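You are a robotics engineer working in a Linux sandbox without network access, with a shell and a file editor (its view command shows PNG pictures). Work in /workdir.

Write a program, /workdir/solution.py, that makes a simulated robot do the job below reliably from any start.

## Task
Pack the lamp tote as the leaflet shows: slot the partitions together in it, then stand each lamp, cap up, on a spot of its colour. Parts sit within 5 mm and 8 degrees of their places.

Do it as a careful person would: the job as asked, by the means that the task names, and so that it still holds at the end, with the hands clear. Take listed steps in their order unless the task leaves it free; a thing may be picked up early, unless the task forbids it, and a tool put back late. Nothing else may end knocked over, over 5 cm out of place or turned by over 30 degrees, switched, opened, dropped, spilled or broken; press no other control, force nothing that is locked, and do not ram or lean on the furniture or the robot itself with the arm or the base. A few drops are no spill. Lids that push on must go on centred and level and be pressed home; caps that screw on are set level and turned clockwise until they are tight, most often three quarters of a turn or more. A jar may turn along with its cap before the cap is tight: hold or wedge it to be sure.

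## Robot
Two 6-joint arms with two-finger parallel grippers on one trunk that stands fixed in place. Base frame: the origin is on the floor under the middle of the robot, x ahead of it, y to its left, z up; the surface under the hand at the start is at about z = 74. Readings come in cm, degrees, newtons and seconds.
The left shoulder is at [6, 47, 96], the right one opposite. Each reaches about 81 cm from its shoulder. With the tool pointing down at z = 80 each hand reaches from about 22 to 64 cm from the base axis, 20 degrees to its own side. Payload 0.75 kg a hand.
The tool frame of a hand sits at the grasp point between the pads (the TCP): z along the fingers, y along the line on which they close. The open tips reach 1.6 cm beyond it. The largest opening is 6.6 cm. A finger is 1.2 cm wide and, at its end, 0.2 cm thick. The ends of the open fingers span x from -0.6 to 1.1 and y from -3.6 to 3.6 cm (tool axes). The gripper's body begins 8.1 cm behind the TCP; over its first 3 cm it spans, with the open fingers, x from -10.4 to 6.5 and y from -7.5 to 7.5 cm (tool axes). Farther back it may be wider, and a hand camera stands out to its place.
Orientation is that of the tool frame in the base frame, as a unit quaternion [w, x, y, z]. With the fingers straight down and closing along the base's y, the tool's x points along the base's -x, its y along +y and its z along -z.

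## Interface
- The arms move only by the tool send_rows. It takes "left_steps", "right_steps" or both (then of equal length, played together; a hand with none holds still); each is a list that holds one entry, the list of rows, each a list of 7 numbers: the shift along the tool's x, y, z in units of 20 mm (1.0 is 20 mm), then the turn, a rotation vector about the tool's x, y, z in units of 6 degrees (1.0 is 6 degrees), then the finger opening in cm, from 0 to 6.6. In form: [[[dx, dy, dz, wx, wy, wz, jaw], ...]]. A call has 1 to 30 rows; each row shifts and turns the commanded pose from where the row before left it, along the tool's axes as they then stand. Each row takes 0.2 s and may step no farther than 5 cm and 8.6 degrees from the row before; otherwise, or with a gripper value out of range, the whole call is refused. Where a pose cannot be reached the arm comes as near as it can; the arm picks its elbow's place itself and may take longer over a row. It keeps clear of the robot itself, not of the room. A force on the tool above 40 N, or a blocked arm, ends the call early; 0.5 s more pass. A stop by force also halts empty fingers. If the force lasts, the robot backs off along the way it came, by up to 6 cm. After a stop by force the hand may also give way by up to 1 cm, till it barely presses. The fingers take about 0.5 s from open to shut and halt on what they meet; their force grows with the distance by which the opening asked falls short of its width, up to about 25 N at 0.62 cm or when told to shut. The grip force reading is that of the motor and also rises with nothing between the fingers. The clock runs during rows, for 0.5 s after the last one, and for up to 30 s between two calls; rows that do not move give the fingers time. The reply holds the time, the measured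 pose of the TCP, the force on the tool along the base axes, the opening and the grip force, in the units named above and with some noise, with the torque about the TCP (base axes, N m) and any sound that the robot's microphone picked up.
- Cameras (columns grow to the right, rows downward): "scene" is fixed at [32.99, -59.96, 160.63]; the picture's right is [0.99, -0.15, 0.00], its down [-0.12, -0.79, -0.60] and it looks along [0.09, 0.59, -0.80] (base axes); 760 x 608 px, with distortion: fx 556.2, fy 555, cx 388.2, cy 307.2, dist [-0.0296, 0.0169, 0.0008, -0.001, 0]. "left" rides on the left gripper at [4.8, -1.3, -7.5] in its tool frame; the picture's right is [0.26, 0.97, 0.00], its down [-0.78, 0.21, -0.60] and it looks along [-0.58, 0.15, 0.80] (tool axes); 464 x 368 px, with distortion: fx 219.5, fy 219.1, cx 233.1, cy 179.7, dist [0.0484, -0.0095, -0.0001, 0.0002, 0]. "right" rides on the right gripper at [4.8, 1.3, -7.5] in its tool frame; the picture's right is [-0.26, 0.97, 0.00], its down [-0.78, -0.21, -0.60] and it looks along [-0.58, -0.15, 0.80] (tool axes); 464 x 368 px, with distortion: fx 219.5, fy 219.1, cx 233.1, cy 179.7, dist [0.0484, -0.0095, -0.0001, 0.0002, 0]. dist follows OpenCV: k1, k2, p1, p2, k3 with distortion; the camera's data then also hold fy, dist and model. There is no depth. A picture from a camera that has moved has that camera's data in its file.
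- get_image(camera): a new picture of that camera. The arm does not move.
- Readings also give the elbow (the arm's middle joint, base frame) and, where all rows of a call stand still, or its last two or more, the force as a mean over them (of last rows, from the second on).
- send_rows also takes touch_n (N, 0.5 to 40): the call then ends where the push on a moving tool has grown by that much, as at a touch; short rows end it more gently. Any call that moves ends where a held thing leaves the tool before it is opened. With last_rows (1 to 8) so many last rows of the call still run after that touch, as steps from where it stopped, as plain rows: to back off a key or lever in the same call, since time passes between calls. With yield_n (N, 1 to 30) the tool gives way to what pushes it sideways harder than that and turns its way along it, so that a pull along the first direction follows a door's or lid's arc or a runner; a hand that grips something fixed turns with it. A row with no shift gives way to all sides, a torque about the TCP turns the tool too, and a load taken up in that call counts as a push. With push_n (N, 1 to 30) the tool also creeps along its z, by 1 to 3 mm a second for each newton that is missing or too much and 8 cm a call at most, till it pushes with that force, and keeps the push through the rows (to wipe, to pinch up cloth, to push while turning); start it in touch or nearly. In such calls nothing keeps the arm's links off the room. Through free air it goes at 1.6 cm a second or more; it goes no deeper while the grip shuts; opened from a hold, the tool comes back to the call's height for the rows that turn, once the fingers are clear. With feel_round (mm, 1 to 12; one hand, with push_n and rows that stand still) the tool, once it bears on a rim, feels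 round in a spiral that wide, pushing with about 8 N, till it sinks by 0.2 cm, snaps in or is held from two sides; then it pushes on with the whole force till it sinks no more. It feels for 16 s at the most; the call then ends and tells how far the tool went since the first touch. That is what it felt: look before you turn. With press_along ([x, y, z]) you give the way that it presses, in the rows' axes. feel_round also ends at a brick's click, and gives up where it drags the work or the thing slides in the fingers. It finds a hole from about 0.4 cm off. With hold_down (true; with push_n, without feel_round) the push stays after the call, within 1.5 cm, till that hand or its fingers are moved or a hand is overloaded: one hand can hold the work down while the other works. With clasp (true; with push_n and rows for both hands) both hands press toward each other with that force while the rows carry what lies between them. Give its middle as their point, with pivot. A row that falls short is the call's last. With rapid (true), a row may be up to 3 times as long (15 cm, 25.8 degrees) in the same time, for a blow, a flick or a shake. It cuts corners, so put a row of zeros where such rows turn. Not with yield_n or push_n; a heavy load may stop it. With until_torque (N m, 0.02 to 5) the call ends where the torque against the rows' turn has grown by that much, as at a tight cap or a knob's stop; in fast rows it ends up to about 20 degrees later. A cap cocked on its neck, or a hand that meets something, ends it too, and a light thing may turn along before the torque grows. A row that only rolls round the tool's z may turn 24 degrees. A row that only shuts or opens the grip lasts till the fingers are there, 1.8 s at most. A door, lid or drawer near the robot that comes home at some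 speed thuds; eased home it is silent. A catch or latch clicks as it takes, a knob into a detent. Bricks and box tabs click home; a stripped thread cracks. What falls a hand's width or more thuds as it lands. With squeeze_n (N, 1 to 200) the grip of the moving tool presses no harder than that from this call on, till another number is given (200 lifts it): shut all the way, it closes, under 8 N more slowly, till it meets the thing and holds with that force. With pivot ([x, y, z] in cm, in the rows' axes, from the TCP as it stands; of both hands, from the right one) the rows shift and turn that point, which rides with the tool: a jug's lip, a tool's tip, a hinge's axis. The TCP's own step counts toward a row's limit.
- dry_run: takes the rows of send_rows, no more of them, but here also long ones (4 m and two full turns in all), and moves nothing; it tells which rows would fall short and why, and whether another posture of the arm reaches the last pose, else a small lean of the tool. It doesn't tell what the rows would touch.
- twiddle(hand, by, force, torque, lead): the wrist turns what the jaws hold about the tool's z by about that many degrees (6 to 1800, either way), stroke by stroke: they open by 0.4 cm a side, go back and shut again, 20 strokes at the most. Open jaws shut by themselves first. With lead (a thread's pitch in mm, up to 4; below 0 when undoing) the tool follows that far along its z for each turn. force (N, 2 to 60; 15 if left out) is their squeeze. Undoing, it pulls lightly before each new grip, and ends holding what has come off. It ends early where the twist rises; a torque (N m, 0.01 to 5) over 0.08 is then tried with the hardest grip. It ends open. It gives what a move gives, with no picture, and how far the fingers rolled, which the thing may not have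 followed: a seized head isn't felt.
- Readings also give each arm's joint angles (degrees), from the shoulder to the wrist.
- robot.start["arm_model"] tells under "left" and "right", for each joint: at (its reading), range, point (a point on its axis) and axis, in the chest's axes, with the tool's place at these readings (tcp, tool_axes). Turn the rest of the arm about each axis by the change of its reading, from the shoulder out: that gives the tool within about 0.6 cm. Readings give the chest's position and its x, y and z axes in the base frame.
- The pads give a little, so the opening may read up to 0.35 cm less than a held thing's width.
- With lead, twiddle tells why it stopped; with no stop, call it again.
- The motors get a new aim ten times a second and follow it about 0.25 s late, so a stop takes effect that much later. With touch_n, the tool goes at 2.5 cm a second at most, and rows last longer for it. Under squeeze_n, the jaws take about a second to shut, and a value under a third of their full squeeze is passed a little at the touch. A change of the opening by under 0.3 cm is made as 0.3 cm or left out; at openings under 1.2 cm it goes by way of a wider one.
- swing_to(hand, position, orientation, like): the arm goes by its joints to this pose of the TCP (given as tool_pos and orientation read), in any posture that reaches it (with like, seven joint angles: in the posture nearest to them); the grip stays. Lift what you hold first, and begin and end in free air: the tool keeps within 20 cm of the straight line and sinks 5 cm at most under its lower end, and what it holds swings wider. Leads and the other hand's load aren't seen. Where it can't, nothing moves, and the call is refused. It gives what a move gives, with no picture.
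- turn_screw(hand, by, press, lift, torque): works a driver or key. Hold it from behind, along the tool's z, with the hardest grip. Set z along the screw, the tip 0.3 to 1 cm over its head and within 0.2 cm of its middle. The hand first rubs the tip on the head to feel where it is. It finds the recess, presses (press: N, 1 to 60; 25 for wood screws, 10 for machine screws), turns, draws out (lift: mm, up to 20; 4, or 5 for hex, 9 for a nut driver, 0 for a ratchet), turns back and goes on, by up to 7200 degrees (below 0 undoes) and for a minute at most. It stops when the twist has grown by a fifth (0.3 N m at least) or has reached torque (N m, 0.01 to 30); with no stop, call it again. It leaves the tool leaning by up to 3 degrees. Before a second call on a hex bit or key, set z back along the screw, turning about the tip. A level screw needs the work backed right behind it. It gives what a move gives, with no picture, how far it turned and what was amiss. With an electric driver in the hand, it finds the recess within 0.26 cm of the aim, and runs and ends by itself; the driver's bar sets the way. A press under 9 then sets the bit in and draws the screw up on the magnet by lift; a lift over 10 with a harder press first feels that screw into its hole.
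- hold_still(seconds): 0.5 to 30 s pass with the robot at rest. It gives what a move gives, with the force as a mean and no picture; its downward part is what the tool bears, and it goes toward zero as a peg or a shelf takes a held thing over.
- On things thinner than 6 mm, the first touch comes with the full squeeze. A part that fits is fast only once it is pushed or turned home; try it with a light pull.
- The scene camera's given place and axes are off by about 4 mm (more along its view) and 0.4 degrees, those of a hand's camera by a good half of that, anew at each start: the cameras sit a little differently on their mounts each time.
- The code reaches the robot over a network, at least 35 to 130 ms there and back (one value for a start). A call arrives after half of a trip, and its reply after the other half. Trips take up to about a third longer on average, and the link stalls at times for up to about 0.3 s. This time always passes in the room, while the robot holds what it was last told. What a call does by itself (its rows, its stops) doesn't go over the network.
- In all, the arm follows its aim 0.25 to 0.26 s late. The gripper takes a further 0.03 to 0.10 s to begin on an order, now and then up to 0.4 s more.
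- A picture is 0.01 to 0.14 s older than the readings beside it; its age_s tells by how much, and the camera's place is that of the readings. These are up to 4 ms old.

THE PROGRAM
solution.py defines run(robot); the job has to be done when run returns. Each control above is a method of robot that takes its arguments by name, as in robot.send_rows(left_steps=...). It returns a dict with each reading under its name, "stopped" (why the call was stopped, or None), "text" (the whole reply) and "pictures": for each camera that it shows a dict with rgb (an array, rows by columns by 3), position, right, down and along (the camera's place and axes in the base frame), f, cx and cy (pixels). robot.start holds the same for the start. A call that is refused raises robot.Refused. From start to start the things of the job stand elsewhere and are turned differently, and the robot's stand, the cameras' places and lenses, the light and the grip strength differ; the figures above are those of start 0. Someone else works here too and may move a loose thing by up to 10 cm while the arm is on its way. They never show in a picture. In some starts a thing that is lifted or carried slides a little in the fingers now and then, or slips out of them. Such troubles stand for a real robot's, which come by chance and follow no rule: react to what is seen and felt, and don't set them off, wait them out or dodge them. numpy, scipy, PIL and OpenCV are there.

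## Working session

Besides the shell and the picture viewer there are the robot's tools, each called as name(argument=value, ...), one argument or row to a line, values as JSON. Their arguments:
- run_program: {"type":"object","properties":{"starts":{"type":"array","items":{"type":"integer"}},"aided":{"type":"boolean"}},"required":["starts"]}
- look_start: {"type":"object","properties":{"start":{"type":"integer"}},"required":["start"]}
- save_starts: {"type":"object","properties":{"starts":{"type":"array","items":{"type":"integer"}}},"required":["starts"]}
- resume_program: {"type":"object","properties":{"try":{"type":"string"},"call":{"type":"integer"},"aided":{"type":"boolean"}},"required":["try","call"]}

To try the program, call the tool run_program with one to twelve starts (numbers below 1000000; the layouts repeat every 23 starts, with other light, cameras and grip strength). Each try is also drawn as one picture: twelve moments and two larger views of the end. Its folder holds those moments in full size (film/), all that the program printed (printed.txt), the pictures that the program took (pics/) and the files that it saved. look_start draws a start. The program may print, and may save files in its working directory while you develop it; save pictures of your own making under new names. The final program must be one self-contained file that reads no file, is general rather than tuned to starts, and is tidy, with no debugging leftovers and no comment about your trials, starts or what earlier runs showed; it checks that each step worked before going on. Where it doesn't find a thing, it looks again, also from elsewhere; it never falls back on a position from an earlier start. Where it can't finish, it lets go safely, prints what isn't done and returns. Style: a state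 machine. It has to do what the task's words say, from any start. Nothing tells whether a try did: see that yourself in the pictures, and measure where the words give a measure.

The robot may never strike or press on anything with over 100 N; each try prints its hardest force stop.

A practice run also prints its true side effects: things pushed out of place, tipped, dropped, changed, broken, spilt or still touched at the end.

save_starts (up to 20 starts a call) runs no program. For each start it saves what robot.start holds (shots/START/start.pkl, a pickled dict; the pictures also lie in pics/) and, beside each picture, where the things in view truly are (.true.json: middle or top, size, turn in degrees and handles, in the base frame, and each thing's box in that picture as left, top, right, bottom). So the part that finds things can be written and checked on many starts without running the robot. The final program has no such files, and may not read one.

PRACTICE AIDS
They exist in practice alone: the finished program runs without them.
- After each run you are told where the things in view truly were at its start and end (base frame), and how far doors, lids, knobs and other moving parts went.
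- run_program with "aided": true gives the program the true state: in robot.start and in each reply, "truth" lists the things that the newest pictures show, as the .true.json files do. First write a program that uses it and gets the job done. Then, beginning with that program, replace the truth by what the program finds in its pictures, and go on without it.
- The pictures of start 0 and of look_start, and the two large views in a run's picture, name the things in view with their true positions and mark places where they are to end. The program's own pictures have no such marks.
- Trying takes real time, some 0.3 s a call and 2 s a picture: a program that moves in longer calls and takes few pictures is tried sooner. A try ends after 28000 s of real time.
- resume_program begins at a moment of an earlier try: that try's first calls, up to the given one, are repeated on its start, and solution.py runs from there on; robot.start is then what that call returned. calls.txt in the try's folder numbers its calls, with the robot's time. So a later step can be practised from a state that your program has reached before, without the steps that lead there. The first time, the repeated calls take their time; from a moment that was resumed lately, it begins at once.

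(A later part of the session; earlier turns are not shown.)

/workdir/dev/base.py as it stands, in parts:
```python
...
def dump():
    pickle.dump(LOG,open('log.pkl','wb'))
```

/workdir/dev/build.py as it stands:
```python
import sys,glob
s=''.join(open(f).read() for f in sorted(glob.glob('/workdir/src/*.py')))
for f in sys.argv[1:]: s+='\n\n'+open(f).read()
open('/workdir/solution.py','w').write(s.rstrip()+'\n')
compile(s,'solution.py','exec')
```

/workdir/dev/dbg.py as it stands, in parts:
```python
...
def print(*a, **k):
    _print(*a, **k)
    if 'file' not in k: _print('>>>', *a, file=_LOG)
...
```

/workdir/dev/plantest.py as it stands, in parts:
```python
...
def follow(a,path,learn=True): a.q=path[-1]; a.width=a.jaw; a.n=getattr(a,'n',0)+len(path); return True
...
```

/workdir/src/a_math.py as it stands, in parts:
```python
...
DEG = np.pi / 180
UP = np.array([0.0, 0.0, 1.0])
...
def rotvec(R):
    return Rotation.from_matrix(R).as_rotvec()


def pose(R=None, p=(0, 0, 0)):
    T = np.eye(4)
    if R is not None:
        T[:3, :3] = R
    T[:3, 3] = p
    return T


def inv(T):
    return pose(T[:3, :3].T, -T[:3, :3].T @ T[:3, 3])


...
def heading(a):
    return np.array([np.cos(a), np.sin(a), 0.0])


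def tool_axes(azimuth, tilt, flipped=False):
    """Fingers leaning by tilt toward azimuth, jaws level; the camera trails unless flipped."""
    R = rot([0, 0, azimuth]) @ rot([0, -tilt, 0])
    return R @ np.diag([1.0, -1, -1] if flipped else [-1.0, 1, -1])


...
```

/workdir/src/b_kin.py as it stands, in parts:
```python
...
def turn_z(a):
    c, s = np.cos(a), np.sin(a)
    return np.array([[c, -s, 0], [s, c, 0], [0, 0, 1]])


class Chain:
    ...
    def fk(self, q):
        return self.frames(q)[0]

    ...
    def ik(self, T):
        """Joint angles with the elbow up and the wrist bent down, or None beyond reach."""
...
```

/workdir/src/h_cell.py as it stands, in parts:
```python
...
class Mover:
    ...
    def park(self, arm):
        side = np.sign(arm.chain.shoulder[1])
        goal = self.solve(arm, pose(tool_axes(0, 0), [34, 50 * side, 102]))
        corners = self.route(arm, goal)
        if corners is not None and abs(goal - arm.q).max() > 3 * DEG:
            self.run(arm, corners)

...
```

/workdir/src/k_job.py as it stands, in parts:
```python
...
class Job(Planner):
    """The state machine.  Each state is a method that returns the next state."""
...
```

run_program(
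  starts=[2001,2002,2003,2004,2005,2006,2007,2008,2009,2010,2011,2012],
  aided=true,
)

```text
start 2001: the program ran to its end; ended at 1142 s after 505 calls; force stops 0; side effects: none; picture: runs/026_start2001/film.png
truly, at the start (base frame, cm): grey lamp tote middle [44.1, 0.8, 76.7], turned -87.0 degrees; long partition middle [59.1, -1.5, 77.3], turned -82.0 degrees; short partition middle [58.4, -21.7, 77.3], turned -1.0 degrees; short partition middle [58.3, -25.7, 77.3], turned -1.0 degrees; short partition middle [58.1, -29.7, 77.3], turned -1.0 degrees; short partition middle [58.0, -33.7, 77.3], turned -1.0 degrees; red reflector lamp middle [63.9, 23.2, 77.8], turned -118.0 degrees; red reflector lamp middle [39.2, -37.5, 77.8], turned 31.0 degrees; yellow reflector lamp middle [32.3, 32.7, 77.8], turned -89.0 degrees; yellow reflector lamp middle [57.2, 32.2, 77.8], turned 77.0 degrees; green reflector lamp middle [40.8, -22.6, 77.8], turned -12.0 degrees; green reflector lamp middle [48.8, 24.9, 77.8], turned -42.0 degrees; blue reflector lamp middle [30.7, 25.2, 77.8], turned 18.0 degrees; blue reflector lamp middle [28.8, -17.8, 77.8], turned 33.0 degrees; white reflector lamp middle [40.1, 44.1, 77.8], turned 73.0 degrees; white reflector lamp middle [30.5, 9.3, 77.8], turned -66.0 degrees
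truly, at the end (base frame, cm): grey lamp tote middle [44.1, 0.8, 76.7], turned -87.0 degrees; long partition middle [44.2, 0.8, 76.9], turned -87.0 degrees; short partition middle [43.7, 9.4, 76.9], turned -177.0 degrees; short partition middle [44.6, -7.8, 76.9], turned 4.0 degrees; short partition middle [44.0, 3.6, 76.9], turned 3.0 degrees; short partition middle [44.4, -2.1, 76.9], turned 3.0 degrees; red reflector lamp middle [46.3, 12.4, 78.2], turned -144.0 degrees; red reflector lamp middle [40.8, 12.1, 78.2], turned 1.0 degrees; yellow reflector lamp middle [46.7, 6.7, 78.2], turned -100.0 degrees; yellow reflector lamp middle [40.9, 6.3, 78.2], turned 51.0 degrees; green reflector lamp middle [41.4, 0.7, 78.2], turned 7.0 degrees; green reflector lamp middle [47.0, 1.0, 78.2], turned -53.0 degrees; blue reflector lamp middle [41.6, -5.0, 78.2], turned -53.0 degrees; blue reflector lamp middle [47.3, -4.7, 78.2], turned -8.0 degrees; white reflector lamp middle [42.0, -10.9, 78.2], turned -58.0 degrees; white reflector lamp middle [47.8, -10.2, 78.2], turned -92.0 degrees
Trouble in fetch: the long partition is not seen in its place
The tote is packed.
calls 505 pics 179 clock 1141.9 cpu 59

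start 2002: the program ran to its end; ended at 1247 s after 560 calls; force stops 0; side effects: none; picture: runs/026_start2002/film.png
truly, at the start (base frame, cm): grey lamp tote middle [49.7, 6.6, 76.7], turned -87.0 degrees; long partition middle [61.7, 0.1, 77.3], turned -93.0 degrees; short partition middle [48.4, -18.3, 77.3], turned -9.0 degrees; short partition middle [47.8, -22.3, 77.3], turned -9.0 degrees; short partition middle [47.2, -26.2, 77.3], turned -9.0 degrees; short partition middle [46.6, -30.2, 77.3], turned -9.0 degrees; red reflector lamp middle [74.3, 34.1, 77.8], turned 38.0 degrees; red reflector lamp middle [35.1, -3.9, 77.8], turned 5.0 degrees; yellow reflector lamp middle [43.8, 49.0, 77.8], turned 60.0 degrees; yellow reflector lamp middle [53.3, 46.2, 77.8], turned -83.0 degrees; green reflector lamp middle [32.8, -16.3, 77.8], turned -101.0 degrees; green reflector lamp middle [50.4, 32.3, 77.8], turned 133.0 degrees; blue reflector lamp middle [42.1, 28.7, 77.8], turned -85.0 degrees; blue reflector lamp middle [33.9, 3.0, 77.8], turned -2.0 degrees; white reflector lamp middle [66.4, 28.9, 77.8], turned 176.0 degrees; white reflector lamp middle [33.2, 18.4, 77.8], turned -124.0 degrees
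truly, at the end (base frame, cm): grey lamp tote middle [49.9, 6.5, 76.7], turned -87.0 degrees; long partition middle [49.9, 6.5, 76.9], turned 93.0 degrees; short partition middle [50.1, 3.6, 76.9], turned 3.0 degrees; short partition middle [50.4, -2.1, 76.9], turned 4.0 degrees; short partition middle [49.8, 9.3, 76.9], turned 3.0 degrees; short partition middle [49.4, 14.9, 76.9], turned 3.0 degrees; red reflector lamp middle [52.0, 17.8, 78.2], turned -78.0 degrees; red reflector lamp middle [46.4, 17.6, 78.2], turned 24.0 degrees; yellow reflector lamp middle [46.6, 12.1, 78.2], turned 18.0 degrees; yellow reflector lamp middle [52.4, 12.3, 78.2], turned -124.0 degrees; green reflector lamp middle [46.8, 6.4, 78.2], turned -53.0 degrees; green reflector lamp middle [52.9, 6.5, 78.2], turned 106.0 degrees; blue reflector lamp middle [47.5, 0.8, 78.2], turned -126.0 degrees; blue reflector lamp middle [53.2, 0.8, 78.2], turned -20.0 degrees; white reflector lamp middle [47.9, -5.1, 78.2], turned 131.0 degrees; white reflector lamp middle [53.6, -4.5, 78.2], turned -136.0 degrees
Trouble in insert: the tote is not seen in its place
The tote is packed.
calls 560 pics 196 clock 1246.5 cpu 63

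start 2003: the program ran to its end; ended at 1121 s after 490 calls; force stops 0; side effects: none; picture: runs/026_start2003/film.png
truly, at the start (base frame, cm): grey lamp tote middle [41.4, -3.5, 76.7], turned -101.0 degrees; long partition middle [59.0, -4.7, 77.3], turned -89.0 degrees; short partition middle [52.7, -25.9, 77.3], turned -6.0 degrees; short partition middle [52.3, -29.9, 77.3], turned -6.0 degrees; short partition middle [51.9, -33.9, 77.3], turned -6.0 degrees; short partition middle [51.5, -37.9, 77.3], turned -6.0 degrees; red reflector lamp middle [49.4, 20.3, 77.8], turned -169.0 degrees; red reflector lamp middle [41.2, -34.8, 77.8], turned -80.0 degrees; yellow reflector lamp middle [58.7, 36.6, 77.8], turned -12.0 degrees; yellow reflector lamp middle [30.1, 35.0, 77.8], turned 28.0 degrees; green reflector lamp middle [33.2, -33.1, 77.8], turned 80.0 degrees; green reflector lamp middle [39.8, 25.8, 77.8], turned -99.0 degrees; blue reflector lamp middle [34.4, 17.1, 77.8], turned 157.0 degrees; blue reflector lamp middle [28.7, -24.7, 77.8], turned 70.0 degrees; white reflector lamp middle [60.2, 25.5, 77.8], turned -120.0 degrees; white reflector lamp middle [28.2, 1.8, 77.8], turned 83.0 degrees
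truly, at the end (base frame, cm): grey lamp tote middle [41.5, -3.3, 76.7], turned -101.0 degrees; long partition middle [41.6, -3.3, 76.9], turned -101.0 degrees; short partition middle [43.2, 5.1, 76.9], turned 169.0 degrees; short partition middle [42.1, -0.5, 76.9], turned -12.0 degrees; red reflector lamp middle [46.6, 7.3, 78.2], turned 166.0 degrees; red reflector lamp middle [40.9, 8.4, 78.2], turned -121.0 degrees; yellow reflector lamp middle [45.4, 1.7, 78.2], turned -52.0 degrees; yellow reflector lamp middle [39.8, 2.9, 78.2], turned 93.0 degrees; green reflector lamp middle [44.2, -3.9, 78.2], turned 115.0 degrees; green reflector lamp middle [38.8, -2.9, 78.2], turned -155.0 degrees; wide partition holder middle [52.0, -32.3, 75.1], turned -6.0 degrees
The tote is packed.
calls 490 pics 173 clock 1120.5 cpu 54

start 2004: the program ran to its end; ended at 1108 s after 496 calls; force stops 0; side effects: none; picture: runs/026_start2004/film.png
truly, at the start (base frame, cm): grey lamp tote middle [47.5, -1.1, 76.7], turned -96.0 degrees; long partition middle [62.5, 1.1, 77.3], turned -78.0 degrees; short partition middle [47.0, -21.1, 77.3], turned 14.0 degrees; short partition middle [48.0, -25.0, 77.3], turned 14.0 degrees; short partition middle [48.9, -28.9, 77.3], turned 14.0 degrees; short partition middle [49.9, -32.8, 77.3], turned 14.0 degrees; red reflector lamp middle [33.9, 9.6, 77.8], turned 141.0 degrees; red reflector lamp middle [64.6, -20.6, 77.8], turned 151.0 degrees; yellow reflector lamp middle [48.3, 37.0, 77.8], turned 132.0 degrees; yellow reflector lamp middle [51.1, 22.4, 77.8], turned -83.0 degrees; green reflector lamp middle [50.4, -42.0, 77.8], turned 151.0 degrees; green reflector lamp middle [36.3, 34.5, 77.8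], turned 81.0 degrees; blue reflector lamp middle [59.0, 37.4, 77.8], turned -96.0 degrees; blue reflector lamp middle [33.6, -13.4, 77.8], turned 114.0 degrees; white reflector lamp middle [60.2, 27.4, 77.8], turned -95.0 degrees; white reflector lamp middle [41.8, 18.9, 77.8], turned 92.0 degrees
truly, at the end (base frame, cm): grey lamp tote middle [47.1, -1.1, 76.7], turned -95.0 degrees; long partition middle [47.1, -1.1, 76.9], turned -95.0 degrees; short partition middle [46.4, -9.7, 76.9], turned -5.0 degrees; short partition middle [46.9, -3.9, 76.9], turned -6.0 degrees; short partition middle [47.8, 7.4, 76.9], turned -5.0 degrees; short partition middle [47.3, 1.7, 76.9], turned 174.0 degrees; red reflector lamp middle [50.9, 9.9, 78.2], turned 163.0 degrees; red reflector lamp middle [45.3, 10.6, 78.2], turned 176.0 degrees; yellow reflector lamp middle [50.5, 4.2, 78.2], turned 97.0 degrees; yellow reflector lamp middle [44.8, 4.8, 78.2], turned -103.0 degrees; green reflector lamp middle [49.9, -1.3, 78.2], turned 130.0 degrees; green reflector lamp middle [44.3, -1.0, 78.2], turned -14.0 degrees; blue reflector lamp middle [43.8, -6.8, 78.2], turned -146.0 degrees; blue reflector lamp middle [49.5, -7.0, 78.2], turned 93.0 degrees; white reflector lamp middle [43.3, -12.3, 78.2], turned 154.0 degrees; white reflector lamp middle [48.7, -12.7, 78.2], turned 146.0 degrees
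The tote is packed.
calls 496 pics 178 clock 1107.8 cpu 53

start 2005: the program ran to its end; ended at 1031 s after 469 calls; force stops 0; side effects: none; picture: runs/026_start2005/film.png
truly, at the start (base frame, cm): grey lamp tote middle [38.5, -8.8, 76.7], turned -88.0 degrees; long partition middle [53.4, -4.7, 77.3], turned -88.0 degrees; short partition middle [49.5, -29.6, 77.3], turned -34.0 degrees; short partition middle [47.3, -32.9, 77.3], turned -34.0 degrees; short partition middle [45.0, -36.2, 77.3], turned -34.0 degrees; short partition middle [42.8, -39.5, 77.3], turned -34.0 degrees; red reflector lamp middle [48.3, 28.3, 77.8], turned 139.0 degrees; red reflector lamp middle [28.4, -52.5, 77.8], turned -165.0 degrees; yellow reflector lamp middle [37.2, 20.2, 77.8], turned 86.0 degrees; yellow reflector lamp middle [24.7, -1.8, 77.8], turned -26.0 degrees; green reflector lamp middle [24.4, -20.3, 77.8], turned 163.0 degrees; green reflector lamp middle [38.3, 11.6, 77.8], turned 1.0 degrees; blue reflector lamp middle [23.4, 14.1, 77.8], turned 49.0 degrees; blue reflector lamp middle [25.0, -41.9, 77.8], turned -103.0 degrees; white reflector lamp middle [50.7, 19.0, 77.8], turned 133.0 degrees; white reflector lamp middle [26.1, -11.9, 77.8], turned 167.0 degrees
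truly, at the end (base frame, cm): grey lamp tote middle [38.8, -8.5, 76.7], turned -88.0 degrees; long partition middle [38.9, -8.5, 76.9], turned -88.0 degrees; short partition middle [39.0, -11.3, 76.9], turned 2.0 degrees; short partition middle [39.1, -17.1, 76.9], turned 1.0 degrees; short partition middle [38.7, -5.7, 76.9], turned 2.0 degrees; short partition middle [38.6, 0.1, 76.9], turned 1.0 degrees; red reflector lamp middle [41.2, 3.0, 78.2], turned 115.0 degrees; red reflector lamp middle [35.5, 2.7, 78.2], turned -96.0 degrees; yellow reflector lamp middle [35.8, -3.0, 78.2], turned 61.0 degrees; yellow reflector lamp middle [41.6, -2.7, 78.2], turned -54.0 degrees; green reflector lamp middle [41.8, -8.2, 78.2], turned 151.0 degrees; green reflector lamp middle [36.0, -8.6, 78.2], turned 49.0 degrees; blue reflector lamp middle [41.7, -14.0, 78.2], turned 81.0 degrees; blue reflector lamp middle [36.2, -14.2, 78.2], turned -69.0 degrees; white reflector lamp middle [42.1, -19.9, 78.2], turned -15.0 degrees; white reflector lamp middle [36.6, -19.9, 78.2], turned 153.0 degrees
The tote is packed.
calls 469 pics 173 clock 1030.8 cpu 47

start 2006: the program ran to its end; ended at 1067 s after 465 calls; force stops 0; side effects: none; picture: runs/026_start2006/film.png
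truly, at the start (base frame, cm): grey lamp tote middle [37.9, -11.0, 76.7], turned -93.0 degrees; long partition middle [52.0, -12.4, 77.3], turned -77.0 degrees; short partition middle [45.0, -30.0, 77.3], turned 0.0 degrees; short partition middle [45.0, -34.0, 77.3], turned 0.0 degrees; short partition middle [45.0, -38.0, 77.3], turned 0.0 degrees; short partition middle [45.0, -42.0, 77.3], turned 0.0 degrees; red reflector lamp middle [58.8, 25.9, 77.8], turned 15.0 degrees; red reflector lamp middle [59.0, -35.6, 77.8], turned 98.0 degrees; yellow reflector lamp middle [40.0, 25.6, 77.8], turned -130.0 degrees; yellow reflector lamp middle [36.1, 33.6, 77.8], turned 83.0 degrees; green reflector lamp middle [24.2, -20.7, 77.8], turned -162.0 degrees; green reflector lamp middle [50.6, 18.5, 77.8], turned -27.0 degrees; blue reflector lamp middle [22.9, 7.1, 77.8], turned 165.0 degrees; blue reflector lamp middle [25.6, -42.4, 77.8], turned 117.0 degrees; white reflector lamp middle [23.3, 22.6, 77.8], turned 76.0 degrees; white reflector lamp middle [24.6, -1.3, 77.8], turned -86.0 degrees
truly, at the end (base frame, cm): grey lamp tote middle [37.9, -11.0, 76.7], turned -93.0 degrees; long partition middle [37.8, -11.0, 76.9], turned -93.0 degrees; short partition middle [37.7, -13.9, 76.9], turned -5.0 degrees; short partition middle [37.3, -19.6, 76.9], turned -4.0 degrees; short partition middle [38.0, -8.2, 76.9], turned -3.0 degrees; short partition middle [38.3, -2.5, 76.9], turned -3.0 degrees; red reflector lamp middle [41.3, 0.4, 78.2], turned -19.0 degrees; red reflector lamp middle [35.6, 0.7, 78.2], turned 124.0 degrees; yellow reflector lamp middle [35.4, -5.2, 78.2], turned -135.0 degrees; yellow reflector lamp middle [41.0, -5.3, 78.2], turned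 -9.0 degrees; green reflector lamp middle [40.8, -11.3, 78.2], turned 89.0 degrees; green reflector lamp middle [35.1, -11.0, 78.2], turned -60.0 degrees; blue reflector lamp middle [40.4, -16.7, 78.2], turned -162.0 degrees; blue reflector lamp middle [34.7, -16.4, 78.2], turned 144.0 degrees; white reflector lamp middle [39.9, -22.5, 78.2], turned 103.0 degrees; white reflector lamp middle [34.1, -22.1, 78.2], turned -13.0 degrees
The tote is packed.
calls 465 pics 168 clock 1067.0 cpu 46

start 2007: the program ran to its end; ended at 1257 s after 544 calls; force stops 0; side effects: none; picture: runs/026_start2007/film.png
truly, at the start (base frame, cm): grey lamp tote middle [49.0, 7.5, 76.7], turned -88.0 degrees; long partition middle [61.6, 10.7, 77.3], turned -89.0 degrees; short partition middle [54.4, -12.3, 77.3], turned 13.0 degrees; short partition middle [55.3, -16.2, 77.3], turned 13.0 degrees; short partition middle [56.2, -20.1, 77.3], turned 13.0 degrees; short partition middle [57.1, -24.0, 77.3], turned 13.0 degrees; red reflector lamp middle [35.4, 39.3, 77.8], turned 29.0 degrees; red reflector lamp middle [41.1, -17.7, 77.8], turned -144.0 degrees; yellow reflector lamp middle [72.4, 31.7, 77.8], turned 87.0 degrees; yellow reflector lamp middle [54.5, 26.8, 77.8], turned -81.0 degrees; green reflector lamp middle [39.2, -37.2, 77.8], turned 48.0 degrees; green reflector lamp middle [70.9, 25.0, 77.8], turned 0.0 degrees; blue reflector lamp middle [43.9, 28.9, 77.8], turned 142.0 degrees; blue reflector lamp middle [37.4, -6.1, 77.8], turned 12.0 degrees; white reflector lamp middle [50.9, 39.7, 77.8], turned -120.0 degrees; white reflector lamp middle [37.7, 18.2, 77.8], turned 76.0 degrees
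truly, at the end (base frame, cm): grey lamp tote middle [48.8, 7.4, 76.7], turned -88.0 degrees; long partition middle [48.8, 7.4, 76.9], turned -88.0 degrees; short partition middle [48.9, 4.6, 76.9], turned 2.0 degrees; short partition middle [49.1, -1.2, 76.9], turned 2.0 degrees; short partition middle [48.7, 10.3, 76.9], turned -178.0 degrees; short partition middle [48.5, 15.9, 76.9], turned -178.0 degrees; red reflector lamp middle [45.5, 18.6, 78.2], turned -74.0 degrees; red reflector lamp middle [51.1, 18.9, 78.2], turned -129.0 degrees; yellow reflector lamp middle [51.6, 13.3, 78.2], turned 149.0 degrees; yellow reflector lamp middle [45.8, 13.1, 78.2], turned -93.0 degrees; green reflector lamp middle [46.0, 7.1, 78.2], turned 141.0 degrees; green reflector lamp middle [51.7, 7.5, 78.2], turned -27.0 degrees; blue reflector lamp middle [46.3, 1.6, 78.2], turned 145.0 degrees; blue reflector lamp middle [52.0, 1.8, 78.2], turned 30.0 degrees; white reflector lamp middle [51.9, -3.8, 78.2], turned -102.0 degrees; white reflector lamp middle [46.6, -4.2, 78.2], turned 123.0 degrees
Trouble in fetch: the red lamp is not seen in its place
The tote is packed.
calls 544 pics 189 clock 1257.2 cpu 66

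start 2008: the program ran to its end; ended at 1120 s after 496 calls; force stops 0; side effects: none; picture: runs/026_start2008/film.png
truly, at the start (base frame, cm): grey lamp tote middle [45.6, 2.3, 76.7], turned -81.0 degrees; long partition middle [59.5, 7.3, 77.3], turned -87.0 degrees; short partition middle [56.0, -24.1, 77.3], turned -28.0 degrees; short partition middle [54.2, -27.7, 77.3], turned -28.0 degrees; short partition middle [52.3, -31.2, 77.3], turned -28.0 degrees; short partition middle [50.4, -34.7, 77.3], turned -28.0 degrees; red reflector lamp middle [43.8, 23.7, 77.8], turned 119.0 degrees; red reflector lamp middle [31.5, -3.3, 77.8], turned 159.0 degrees; yellow reflector lamp middle [54.2, 29.1, 77.8], turned 108.0 degrees; yellow reflector lamp middle [34.5, 24.1, 77.8], turned 81.0 degrees; green reflector lamp middle [40.7, -17.4, 77.8], turned -2.0 degrees; green reflector lamp middle [59.8, 41.7, 77.8], turned 68.0 degrees; blue reflector lamp middle [37.5, 38.7, 77.8], turned -157.0 degrees; blue reflector lamp middle [38.1, -27.9, 77.8], turned 64.0 degrees; white reflector lamp middle [51.2, 39.6, 77.8], turned 62.0 degrees; white reflector lamp middle [31.3, 7.6, 77.8], turned 56.0 degrees
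truly, at the end (base frame, cm): grey lamp tote middle [45.7, 2.1, 76.7], turned -80.0 degrees; long partition middle [45.6, 2.3, 76.9], turned -80.0 degrees; short partition middle [45.2, 5.0, 76.9], turned 9.0 degrees; short partition middle [44.2, 10.6, 76.9], turned -170.0 degrees; short partition middle [46.1, -0.6, 76.9], turned 13.0 degrees; short partition middle [47.1, -6.2, 76.9], turned 9.0 degrees; red reflector lamp middle [46.4, 13.8, 78.2], turned 113.0 degrees; red reflector lamp middle [40.9, 12.9, 78.2], turned -176.0 degrees; yellow reflector lamp middle [47.5, 8.4, 78.2], turned -3.0 degrees; yellow reflector lamp middle [41.8, 7.4, 78.2], turned 122.0 degrees; green reflector lamp middle [42.9, 1.7, 78.2], turned 7.0 degrees; green reflector lamp middle [48.4, 2.8, 78.2], turned 50.0 degrees; blue reflector lamp middle [43.8, -4.0, 78.2], turned -118.0 degrees; blue reflector lamp middle [49.6, -2.6, 78.2], turned 132.0 degrees; white reflector lamp middle [44.8, -9.5, 78.2], turned 71.0 degrees; white reflector lamp middle [50.6, -8.4, 78.2], turned 50.0 degrees
The tote is packed.
calls 496 pics 182 clock 1119.5 cpu 55

start 2009: the program ran to its end; ended at 560 s after 252 calls; force stops 0; side effects: none; picture: runs/026_start2009/film.png
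truly, at the start (base frame, cm): grey lamp tote middle [39.8, -4.4, 76.7], turned -93.0 degrees; long partition middle [51.4, -1.6, 77.3], turned -92.0 degrees; short partition middle [40.4, -30.6, 77.3], turned -18.0 degrees; short partition middle [39.2, -34.4, 77.3], turned -18.0 degrees; short partition middle [37.9, -38.2, 77.3], turned -18.0 degrees; short partition middle [36.7, -42.0, 77.3], turned -18.0 degrees; red reflector lamp middle [57.5, 12.9, 77.8], turned 64.0 degrees; red reflector lamp middle [25.1, -37.9, 77.8], turned -17.0 degrees; yellow reflector lamp middle [38.0, 35.1, 77.8], turned -144.0 degrees; yellow reflector lamp middle [50.5, 24.0, 77.8], turned -31.0 degrees; green reflector lamp middle [51.1, -43.7, 77.8], turned -174.0 degrees; green reflector lamp middle [29.7, 28.1, 77.8], turned 83.0 degrees; blue reflector lamp middle [23.4, -6.9, 77.8], turned 28.0 degrees; blue reflector lamp middle [24.4, -18.9, 77.8], turned -73.0 degrees; white reflector lamp middle [63.4, 29.8, 77.8], turned 100.0 degrees; white reflector lamp middle [38.4, 18.2, 77.8], turned -31.0 degrees
truly, at the end (base frame, cm): grey lamp tote middle [39.9, -4.2, 76.7], turned -93.0 degrees; long partition middle [39.9, -4.2, 76.9], turned -93.0 degrees; short partition middle [40.4, 4.3, 76.9], turned -4.0 degrees; short partition middle [40.0, -1.4, 76.9], turned -3.0 degrees; short partition middle [39.8, -7.0, 76.9], turned -3.0 degrees; short partition middle [39.5, -12.7, 76.9], turned -3.0 degrees; red reflector lamp middle [57.5, 12.9, 77.8], turned 64.0 degrees; red reflector lamp middle [21.9, -44.6, 77.8], turned -16.0 degrees; yellow reflector lamp middle [38.0, 35.1, 77.8], turned -144.0 degrees; yellow reflector lamp middle [50.5, 24.0, 77.8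], turned -31.0 degrees; green reflector lamp middle [51.1, -43.7, 77.8], turned -174.0 degrees; green reflector lamp middle [29.7, 28.1, 77.8], turned 83.0 degrees; blue reflector lamp middle [23.4, -6.9, 77.8], turned 28.0 degrees; blue reflector lamp middle [24.4, -18.9, 77.8], turned -73.0 degrees; white reflector lamp middle [63.4, 29.8, 77.8], turned 100.0 degrees; white reflector lamp middle [38.4, 18.2, 77.8], turned -31.0 degrees
Trouble in fetch: the red lamp is not seen in its place
Trouble in search: the right arm was stopped: out of reach
Trouble in search: the right arm was stopped: out of reach
Trouble in search: the right arm was stopped: out of reach
Trouble in search: the right arm was stopped: out of reach
Trouble in search: the right arm was stopped: out of reach
Not done: red lamp, red lamp, yellow lamp, yellow lamp, green lamp, green lamp, blue lamp, blue lamp, white lamp, white lamp
calls 252 pics 88 clock 560.2 cpu 28

start 2010: the program ran to its end; ended at 1214 s after 544 calls; force stops 0; side effects: none; picture: runs/026_start2010/film.png
truly, at the start (base frame, cm): grey lamp tote middle [49.0, -5.9, 76.7], turned 87.0 degrees; long partition middle [62.3, -2.6, 77.3], turned -81.0 degrees; short partition middle [66.9, -30.1, 77.3], turned -24.0 degrees; short partition middle [65.3, -33.7, 77.3], turned -24.0 degrees; short partition middle [63.6, -37.4, 77.3], turned -24.0 degrees; short partition middle [62.0, -41.0, 77.3], turned -24.0 degrees; red reflector lamp middle [56.6, 26.7, 77.8], turned -178.0 degrees; red reflector lamp middle [34.0, -7.0, 77.8], turned 106.0 degrees; yellow reflector lamp middle [54.4, 16.9, 77.8], turned -177.0 degrees; yellow reflector lamp middle [44.3, 23.4, 77.8], turned 145.0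 degrees; green reflector lamp middle [38.7, -29.1, 77.8], turned 83.0 degrees; green reflector lamp middle [35.5, 6.1, 77.8], turned -6.0 degrees; blue reflector lamp middle [30.3, 17.5, 77.8], turned -102.0 degrees; blue reflector lamp middle [44.7, -42.8, 77.8], turned -53.0 degrees; white reflector lamp middle [39.8, 35.1, 77.8], turned -78.0 degrees; white reflector lamp middle [62.9, 16.5, 77.8], turned 69.0 degrees
truly, at the end (base frame, cm): grey lamp tote middle [49.1, -5.8, 76.7], turned 87.0 degrees; long partition middle [49.1, -5.9, 76.9], turned -93.0 degrees; short partition middle [49.6, 2.7, 76.9], turned -3.0 degrees; short partition middle [49.2, -3.1, 76.9], turned -3.0 degrees; short partition middle [48.9, -8.6, 76.9], turned -4.0 degrees; short partition middle [48.6, -14.4, 76.9], turned -4.0 degrees; red reflector lamp middle [51.2, -17.5, 78.2], turned 119.0 degrees; red reflector lamp middle [45.4, -17.1, 78.2], turned 87.0 degrees; yellow reflector lamp middle [45.9, -11.3, 78.2], turned 119.0 degrees; yellow reflector lamp middle [51.5, -11.8, 78.2], turned 25.0 degrees; green reflector lamp middle [46.3, -5.7, 78.2], turned 124.0 degrees; green reflector lamp middle [51.9, -5.9, 78.2], turned -24.0 degrees; blue reflector lamp middle [52.1, -0.3, 78.2], turned -165.0 degrees; blue reflector lamp middle [46.6, 0.0, 78.2], turned 34.0 degrees; white reflector lamp middle [47.0, 5.6, 78.2], turned -145.0 degrees; white reflector lamp middle [52.6, 5.3, 78.2], turned 51.0 degrees
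Trouble in insert: the red lamp does not go in
The tote is packed.
calls 544 pics 193 clock 1214.1 cpu 61

start 2011: the program ran to its end; ended at 1079 s after 487 calls; force stops 0; side effects: none; picture: runs/026_start2011/film.png
truly, at the start (base frame, cm): grey lamp tote middle [38.9, -10.5, 76.7], turned -91.0 degrees; long partition middle [53.8, -2.5, 77.3], turned -88.0 degrees; short partition middle [59.8, -30.3, 77.3], turned -16.0 degrees; short partition middle [58.7, -34.2, 77.3], turned -16.0 degrees; short partition middle [57.6, -38.0, 77.3], turned -16.0 degrees; short partition middle [56.5, -41.9, 77.3], turned -16.0 degrees; red reflector lamp middle [27.7, 21.5, 77.8], turned 172.0 degrees; red reflector lamp middle [33.1, -42.1, 77.8], turned -49.0 degrees; yellow reflector lamp middle [58.7, 20.9, 77.8], turned 43.0 degrees; yellow reflector lamp middle [38.9, 23.5, 77.8], turned 120.0 degrees; green reflector lamp middle [40.4, -32.8, 77.8], turned 58.0 degrees; green reflector lamp middle [64.5, 9.3, 77.8], turned 54.0 degrees; blue reflector lamp middle [48.2, 13.4, 77.8], turned -117.0 degrees; blue reflector lamp middle [27.5, -20.4, 77.8], turned 70.0 degrees; white reflector lamp middle [48.1, 31.6, 77.8], turned -174.0 degrees; white reflector lamp middle [35.0, 11.2, 77.8], turned -38.0 degrees
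truly, at the end (base frame, cm): grey lamp tote middle [39.1, -10.0, 76.7], turned -91.0 degrees; long partition middle [39.1, -9.9, 76.9], turned -91.0 degrees; short partition middle [39.0, -12.9, 76.9], turned -1.0 degrees; short partition middle [38.9, -18.5, 76.9], turned -1.0 degrees; short partition middle [39.3, -1.5, 76.9], turned -1.0 degrees; short partition middle [39.1, -7.0, 76.9], turned -2.0 degrees; red reflector lamp middle [42.3, 1.4, 78.2], turned -113.0 degrees; red reflector lamp middle [36.7, 1.6, 78.2], turned -20.0 degrees; yellow reflector lamp middle [42.1, -4.4, 78.2], turned 27.0 degrees; yellow reflector lamp middle [36.4, -4.1, 78.2], turned 134.0 degrees; green reflector lamp middle [42.2, -10.0, 78.2], turned 72.0 degrees; green reflector lamp middle [36.2, -9.8, 78.2], turned 23.0 degrees; blue reflector lamp middle [36.2, -15.6, 78.2], turned -104.0 degrees; blue reflector lamp middle [42.0, -15.7, 78.2], turned 55.0 degrees; white reflector lamp middle [36.1, -21.3, 78.2], turned 110.0 degrees; white reflector lamp middle [41.8, -21.5, 78.2], turned -145.0 degrees
The tote is packed.
calls 487 pics 176 clock 1079.1 cpu 52

start 2012: the program ran to its end; ended at 1102 s after 514 calls; force stops 0; side effects: none; picture: runs/026_start2012/film.png
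truly, at the start (base frame, cm): grey lamp tote middle [50.7, -16.6, 76.7], turned -88.0 degrees; long partition middle [65.1, -16.9, 77.3], turned -114.0 degrees; short partition middle [52.4, -36.4, 77.3], turned 2.0 degrees; short partition middle [52.5, -40.4, 77.3], turned 2.0 degrees; short partition middle [52.7, -44.3, 77.3], turned 2.0 degrees; short partition middle [52.8, -48.3, 77.3], turned 2.0 degrees; red reflector lamp middle [37.8, 1.1, 77.8], turned -76.0 degrees; red reflector lamp middle [33.1, -28.7, 77.8], turned 146.0 degrees; yellow reflector lamp middle [47.4, 14.5, 77.8], turned 38.0 degrees; yellow reflector lamp middle [38.2, 27.9, 77.8], turned 171.0 degrees; green reflector lamp middle [68.0, -38.4, 77.8], turned -131.0 degrees; green reflector lamp middle [65.6, 16.4, 77.8], turned 146.0 degrees; blue reflector lamp middle [34.2, -11.6, 77.8], turned 123.0 degrees; blue reflector lamp middle [37.7, -40.8, 77.8], turned 82.0 degrees; white reflector lamp middle [64.7, 26.2, 77.8], turned -49.0 degrees; white reflector lamp middle [35.0, 13.3, 77.8], turned -87.0 degrees
truly, at the end (base frame, cm): grey lamp tote middle [50.9, -16.4, 76.7], turned -88.0 degrees; long partition middle [50.9, -16.3, 76.9], turned -88.0 degrees; short partition middle [51.0, -19.2, 76.9], turned 2.0 degrees; short partition middle [51.2, -24.9, 76.9], turned 1.0 degrees; short partition middle [50.6, -7.8, 76.9], turned 1.0 degrees; short partition middle [50.8, -13.5, 76.9], turned 2.0 degrees; red reflector lamp middle [53.4, -5.0, 78.2], turned -89.0 degrees; red reflector lamp middle [47.8, -5.1, 78.2], turned 103.0 degrees; yellow reflector lamp middle [47.6, -10.6, 78.2], turned 69.0 degrees; yellow reflector lamp middle [53.5, -10.7, 78.2], turned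 127.0 degrees; green reflector lamp middle [47.7, -16.5, 78.2], turned -38.0 degrees; green reflector lamp middle [53.8, -16.3, 78.2], turned 59.0 degrees; blue reflector lamp middle [53.9, -22.0, 78.2], turned 125.0 degrees; blue reflector lamp middle [48.1, -22.0, 78.2], turned 115.0 degrees; white reflector lamp middle [54.1, -27.7, 78.2], turned -121.0 degrees; white reflector lamp middle [48.4, -28.0, 78.2], turned 170.0 degrees
Trouble in fetch: the green lamp is not seen in its place
The tote is packed.
calls 514 pics 187 clock 1101.6 cpu 53
```

```bash
cd /workdir && python dev/chk.py $(ls runs | grep ^026) | cut -c1-32; sed -n '/red lamp is not seen/,$p' runs/026_start2009/log.txt | cut -c1-420 | head -40; grep -h -B3 -A3 "STOPPED" runs/02[12]_*/log.txt | grep -i "reach" | cut -c1-400
```

```text
026_start2001 15 max 0.35 1 lo(0
026_start2002 15 max 0.35 1 lo(0
026_start2003 15 max 0.24 3 lo(-
026_start2004 15 max 0.28 1 lo(0
026_start2005 15 max 0.27 1 lo(0
026_start2006 15 max 0.39 2 lo(0
026_start2007 15 max 0.28 0 lo(0
026_start2008 15 max 0.43 3 lo(-
026_start2009 5 max 0.07 1 lo(0.
026_start2010 15 max 0.27 1 lo(-
026_start2011 15 max 0.30 2 lo(-
026_start2012 15 max 0.36 1 lo(-
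>>> Trouble in fetch: the red lamp is not seen in its place
RECOVER t=434 call=193 cpu=23
SEARCH t=441 call=197 cpu=23
   v76 right tote None 0/0
   v76 confirms ['wide h', 'blue l', 'blue l', 'red la'] missing []
   v77 right tote None 3/4
   STOPPED send_rows None []
>>> Trouble in search: the right arm was stopped: out of reach
RECOVER t=452 call=202 cpu=24
SEARCH t=458 call=206 cpu=24
   v78 right tote None 139/167
   v78 confirms ['wide h', 'blue l', 'green ', 'blue l', 'red la'] missing []
   v79 right tote None 1/11
   v80 right tote None 0/0
   STOPPED send_rows None []
>>> Trouble in search: the right arm was stopped: out of reach
RECOVER t=477 call=214 cpu=25
SEARCH t=483 call=218 cpu=25
   v81 right tote None 0/0
   v81 confirms ['wide h', 'blue l', 'blue l', 'red la'] missing []
   v82 right tote None 2/3
   STOPPED send_rows None []
>>> Trouble in search: the right arm was stopped: out of reach
RECOVER t=496 call=223 cpu=26
SEARCH t=502 call=227 cpu=26
   v83 right tote None 141/171
   v83 confirms ['wide h', 'blue l', 'green ', 'blue l', 'red la'] missing []
   v84 right tote None 4/10
   v85 right tote None 1/1
   STOPPED send_rows None []
>>> Trouble in search: the right arm was stopped: out of reach
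RECOVER t=521 call=235 cpu=27
SEARCH t=527 call=239 cpu=27
   v86 right tote None 0/0
   v86 confirms ['wide h', 'blue l', 'blue l', 'red la'] missing []
   v87 right tote None 1/2
   STOPPED send_rows None []
>>> Trouble in search: the right arm was stopped: out of reach
RECOVER t=539 call=244 cpu=28
FINISH t=545 call=248 cpu=28
```

```bash
cd /workdir && cat src/b_kin.py; python - <<'EOF'
import pickle,numpy as np
np.set_printoptions(precision=1,suppress=True,linewidth=200)
f=open('/workdir/runs/026_start2009/follow.pkl','rb'); R=[]
while True:
    try: R.append(pickle.load(f))
    except Exception: break
for side,fb,path,order,q,learn,load,clock in R[-18:]:
    print(side,clock,len(path),'from',np.degrees(fb[0]),'to',np.degrees(path[-1]),'got',np.degrees(q),order is None)
EOF
```

```text
# ---------------------------------------------------------------- kinematics

JOINTS = [0, 1, 3, 4, 5, 6]
LINK_TO_TOOL = np.array([[0.0, 0, 1], [0, 1, 0], [-1, 0, 0]])


def turn_x(a):
    c, s = np.cos(a), np.sin(a)
    return np.array([[1, 0, 0], [0, c, -s], [0, s, c]])


def turn_y(a):
    c, s = np.cos(a), np.sin(a)
    return np.array([[c, 0, s], [0, 1, 0], [-s, 0, c]])


def turn_z(a):
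    c, s = np.cos(a), np.sin(a)
    return np.array([[c, -s, 0], [s, c, 0], [0, 0, 1]])


class Chain:
    """Geometry of one arm: waist, shoulder, elbow and a three-axis wrist."""

    def __init__(self, start, side):
        model = start['arm_model'][side]
        points = np.array(model['point'])
        at = np.array(model['at'])[JOINTS] * DEG
        self.mirror = np.sign(model['axis'][0][2])
        self.shoulder = points[1] + np.round(start['chest position'])
        upper = points[3] - points[1]
        self.upper = np.linalg.norm(upper)
        self.fore = np.linalg.norm(points[5] - points[3])
        self.hand = np.linalg.norm(model['tcp'] - points[5])
        self.crank = np.arctan2(upper @ heading(self.mirror * at[0]), upper[2]) - at[1]
        self.low, self.high = np.array(model['range'])[JOINTS].T * DEG

    def frames(self, q):
        """Tool pose, elbow, wrist and the six joint axes."""
        base = turn_z(self.mirror * q[0])
        lean = q[1] + self.crank
        elbow = self.shoulder + self.upper * base @ [np.sin(lean), 0, np.cos(lean)]
        fore = base @ turn_y(q[1] + q[2] - np.pi / 2)
        wrist = elbow + self.fore * fore[:, 0]
        link = fore @ turn_x(self.mirror * q[3]) @ turn_y(q[4])
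        R = link @ turn_x(self.mirror * q[5]) @ LINK_TO_TOOL
        axes = np.array([self.mirror * UP, base[:, 1], base[:, 1], self.mirror * fore[:, 0],
                         link[:, 1], self.mirror * link[:, 0]])
        return pose(R, wrist + self.hand * link[:, 0]), elbow, wrist, axes

    def fk(self, q):
        return self.frames(q)[0]

    def jacobian(self, q):
        T, elbow, wrist, axes = self.frames(q)
        pivots = np.array([self.shoulder, self.shoulder, elbow, wrist, wrist, wrist])
        return np.vstack([axes.T, np.cross(axes, T[:3, 3] - pivots).T])

    def ik(self, T):
        """Joint angles with the elbow up and the wrist bent down, or None beyond reach."""
        w = T[:3, 3] - self.hand * T[:3, 2] - self.shoulder
        d = np.linalg.norm(w)
        c = (d * d - self.upper ** 2 - self.fore ** 2) / (2 * self.upper * self.fore)
        if abs(c) >= 1:
            return None
        bend, waist = np.arccos(c), np.arctan2(w[1], w[0])
        lean = np.arctan2(np.hypot(w[0], w[1]), w[2]) - np.arctan2(
            self.fore * np.sin(bend), self.upper + self.fore * c)
        q1, q2 = lean - self.crank, bend + self.crank
        M = (turn_z(waist) @ turn_y(q1 + q2 - np.pi / 2)).T @ T[:3, :3] @ LINK_TO_TOOL.T
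        return np.array([self.mirror * waist, q1, q2, self.mirror * np.arctan2(M[1, 0], -M[2, 0]),
                         np.arccos(np.clip(M[0, 0], -1, 1)),
                         self.mirror * np.arctan2(M[0, 1], M[0, 2])])

    def read(self, reply, side):
        """Joint angles, sharpened by the finer reading of the tool's place."""
        q = np.array(reply[side + '_joint angles'])[JOINTS] * DEG
        w, x, y, z = reply[side + '_orientation']
        T = pose(Rotation.from_quat([x, y, z, w]).as_matrix(), reply[side + '_tool_pos'])
        weight = 1 / np.r_[[0.04 * DEG] * 3, [0.01] * 3]
        A = np.vstack([self.jacobian(q) * weight[:, None], np.eye(6) / (0.04 * DEG)])
        b = np.r_[twist_between(self.fk(q), T) * weight, np.zeros(6)]
        return q + np.linalg.lstsq(A, b, rcond=None)[0]


right 495.7 13 from [ 24.7  -8.9 145.  -15.7  59.6 -73.6] to [  9.1 -44.5 156.3  -2.8  66.8 -22.4] got [ 15.5 -29.3 151.4  -8.2  63.7 -43.9] True
left 498.8 2 from [ 52.5  28.   87.9  41.3  33.7 -18.7] to [ 52.5  27.7  87.7  40.9  34.  -18.1] got [ 52.5  27.7  87.5  40.2  34.2 -17.3] False
right 501.8 2 from [ 15.5 -29.4 151.5  -8.2  63.7 -43.9] to [ 15.5 -29.8 151.1  -8.2  64.6 -44. ] got [ 15.4 -29.9 151.1  -8.1  64.7 -44.1] False
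right 505.8 11 from [ 15.4 -29.9 151.1  -8.1  64.7 -44.1] to [ 42.9 -15.4 130.4 -14.   80.6 -32.4] got [ 42.7 -15.4 130.1 -14.1  80.7 -32.5] False
right 510.6 10 from [ 43.  -15.4 130.2 -14.1  80.7 -32.2] to [ 20.4  -8.  143.9  -8.4  62.1 -12.7] got [ 20.2  -7.8 144.1  -8.4  61.9 -12.8] False
right 519.0 17 from [ 20.4  -7.8 144.1  -8.3  61.9 -12.6] to [   4.   -21.1  153.4   -2.8   46.2 -147.4] got [   4.1  -21.1  153.4   -3.    45.9 -147.2] False
right 521.0 16 from [   4.1  -21.5  153.7   -3.    45.9 -147.2] to [ -43.4  -63.4  166.4   15.    64.3 -150.7] got [ -10.3  -34.5  157.5    2.5   51.7 -148. ] True
left 524.0 2 from [ 52.5  27.1  87.3  40.8  34.5 -18.1] to [ 52.5  26.9  87.1  40.3  34.9 -17.5] got [ 52.5  27.   87.2  40.6  35.1 -18. ] False
right 527.0 2 from [ -10.3  -34.7  157.8    2.5   51.7 -148. ] to [ -10.3  -35.2  157.4    2.5   52.6 -147.9] got [ -10.6  -35.4  157.5    2.6   52.6 -148.3] False
right 532.9 20 from [ -10.6  -35.4  157.5    2.6   52.6 -148.3] to [ 35.4  -8.6 124.1 -16.1  78.6 -83.9] got [ 35.3  -8.9 124.3 -16.   78.7 -83.9] False
right 537.0 7 from [ 35.5  -9.1 124.6 -16.   78.7 -83.6] to [ 24.5  -8.7 144.9 -16.   59.5 -73.8] got [ 24.7  -8.7 145.  -16.3  59.6 -73.2] False
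right 539.4 13 from [ 24.9  -8.8 145.1 -16.3  59.6 -73. ] to [  9.2 -44.6 156.3  -2.8  66.8 -22.4] got [ 16.  -29.1 151.3  -8.4  63.7 -44.2] True
left 542.4 2 from [ 52.5  26.5  86.9  41.1  35.1 -18.6] to [ 52.5  26.3  86.7  40.7  35.4 -18.1] got [ 52.5  26.2  86.9  40.7  35.2 -18.2] False
right 545.4 2 from [ 16.1 -29.1 151.4  -8.4  63.7 -44. ] to [ 16.1 -29.6 151.   -8.3  64.6 -44.1] got [ 15.9 -29.2 151.   -8.3  64.4 -44.2] False
left 547.6 2 from [ 52.5  26.2  86.9  40.7  35.2 -18.2] to [ 52.5  26.   86.7  40.3  35.5 -17.6] got [ 52.5  25.9  86.6  40.2  35.6 -17.7] False
right 549.8 2 from [ 15.9 -29.2 151.   -8.3  64.4 -44.2] to [ 15.9 -29.7 150.6  -8.2  65.2 -44.3] got [ 15.9 -29.7 150.6  -8.2  65.1 -44.3] False
left 555.8 21 from [ 52.5  25.9  86.6  40.2  35.6 -17.7] to [ -6.8 -14.1 113.1   1.7  81.2  -8.7] got [ -6.8 -14.  113.    1.7  81.3  -8.7] False
right 560.2 13 from [ 15.9 -29.7 150.6  -8.2  65.1 -44.3] to [ -4.8 -14.4 113.3  -2.7  79.6  -7.1] got [ -4.8 -14.2 113.1  -2.8  79.7  -7. ] False
```

```bash
cd /workdir && cat > dev/fold.py <<'EOF'
import pickle
def run(robot):
    J = Job(robot); rng = np.random.default_rng(0); out = []
    for arm in J.arms:
        J.park(arm)
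        for k in range(220):
            side = np.sign(arm.chain.shoulder[1])
            while True:
                P = arm.chain.shoulder * [1, 1, 0] + rng.uniform(0, 26) * heading(rng.uniform(-75, 75) * DEG) + UP * rng.uniform(76, 112)
                R = tool_axes(np.arctan2(*(P - arm.chain.shoulder)[1::-1]) + rng.uniform(-50, 50) * DEG, rng.uniform(-40, 55) * DEG) @ turn_z(rng.uniform(-150, 150) * DEG)
                q = arm.chain.ik(pose(R, P))
                if q is not None and (q > arm.chain.low + 0.05).all() and (q < arm.chain.high - 0.05).all() and q[4] > 0.25 and abs(q[3]) < 1.3: break
            qs = [arm.order + (q - arm.order) * t for t in np.linspace(0, 1, 26)]
            rows = []
            for a, b in zip(qs, qs[1:]):
                step = inv(arm.chain.fk(a)) @ arm.chain.fk(b)
                rows.append(np.r_[step[:3, 3] / 2, rotvec(step[:3, :3]) / (6 * DEG), 6.6].tolist())
            try:
                r = robot.dry_run(**{arm.side + '_steps': [rows]})
                out.append((arm.side, np.array(qs), r['text']))
            except robot.Refused as e:
                out.append((arm.side, np.array(qs), 'REFUSED %s' % e))
    pickle.dump((robot.start, out), open('fold.pkl', 'wb'))
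    for x in out[:6]: print(x[2][:400])
EOF
python dev/build.py dev/fold.py
```

```text
(no output)
```

run_program(
  starts=[2009],
  aided=true,
)

```text
start 2009: the program ran to its end; ended at 55 s after 444 calls; force stops 0; side effects: none; picture: runs/027_start2009/film.png
truly, at the start (base frame, cm): grey lamp tote middle [39.8, -4.4, 76.7], turned -93.0 degrees; long partition middle [51.4, -1.6, 77.3], turned -92.0 degrees; short partition middle [40.4, -30.6, 77.3], turned -18.0 degrees; short partition middle [39.2, -34.4, 77.3], turned -18.0 degrees; short partition middle [37.9, -38.2, 77.3], turned -18.0 degrees; short partition middle [36.7, -42.0, 77.3], turned -18.0 degrees; red reflector lamp middle [57.5, 12.9, 77.8], turned 64.0 degrees; red reflector lamp middle [25.1, -37.9, 77.8], turned -17.0 degrees; yellow reflector lamp middle [38.0, 35.1, 77.8], turned -144.0 degrees; yellow reflector lamp middle [50.5, 24.0, 77.8], turned -31.0 degrees; green reflector lamp middle [51.1, -43.7, 77.8], turned -174.0 degrees; green reflector lamp middle [29.7, 28.1, 77.8], turned 83.0 degrees; blue reflector lamp middle [23.4, -6.9, 77.8], turned 28.0 degrees; blue reflector lamp middle [24.4, -18.9, 77.8], turned -73.0 degrees; white reflector lamp middle [63.4, 29.8, 77.8], turned 100.0 degrees; white reflector lamp middle [38.4, 18.2, 77.8], turned -31.0 degrees
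truly, at the end (base frame, cm): grey lamp tote middle [39.8, -4.4, 76.7], turned -93.0 degrees; long partition middle [51.4, -1.6, 77.3], turned -92.0 degrees; short partition middle [40.4, -30.6, 77.3], turned -18.0 degrees; short partition middle [39.2, -34.4, 77.3], turned -18.0 degrees; short partition middle [37.9, -38.2, 77.3], turned -18.0 degrees; short partition middle [36.7, -42.0, 77.3], turned -18.0 degrees; red reflector lamp middle [57.5, 12.9, 77.8], turned 64.0 degrees; red reflector lamp middle [25.1, -37.9, 77.8], turned -17.0 degrees; yellow reflector lamp middle [38.0, 35.1, 77.8], turned -144.0 degrees; yellow reflector lamp middle [50.5, 24.0, 77.8], turned -31.0 degrees; green reflector lamp middle [51.1, -43.7, 77.8], turned -174.0 degrees; green reflector lamp middle [29.7, 28.1, 77.8], turned 83.0 degrees; blue reflector lamp middle [23.4, -6.9, 77.8], turned 28.0 degrees; blue reflector lamp middle [24.4, -18.9, 77.8], turned -73.0 degrees; white reflector lamp middle [63.4, 29.8, 77.8], turned 100.0 degrees; white reflector lamp middle [38.4, 18.2, 77.8], turned -31.0 degrees
every row is in reach
every row is in reach
every row is in reach
left hand would fall short: row 24, 25 (row 24: the arm would meet the robot's body; short by 1.0 cm and 2.0 degrees; no clear posture reaches the last pose from here; it does with the tool turned by [-4.0, 14.0, -1.0] degrees about the base axes)
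every row is in reach
every row is in reach
```

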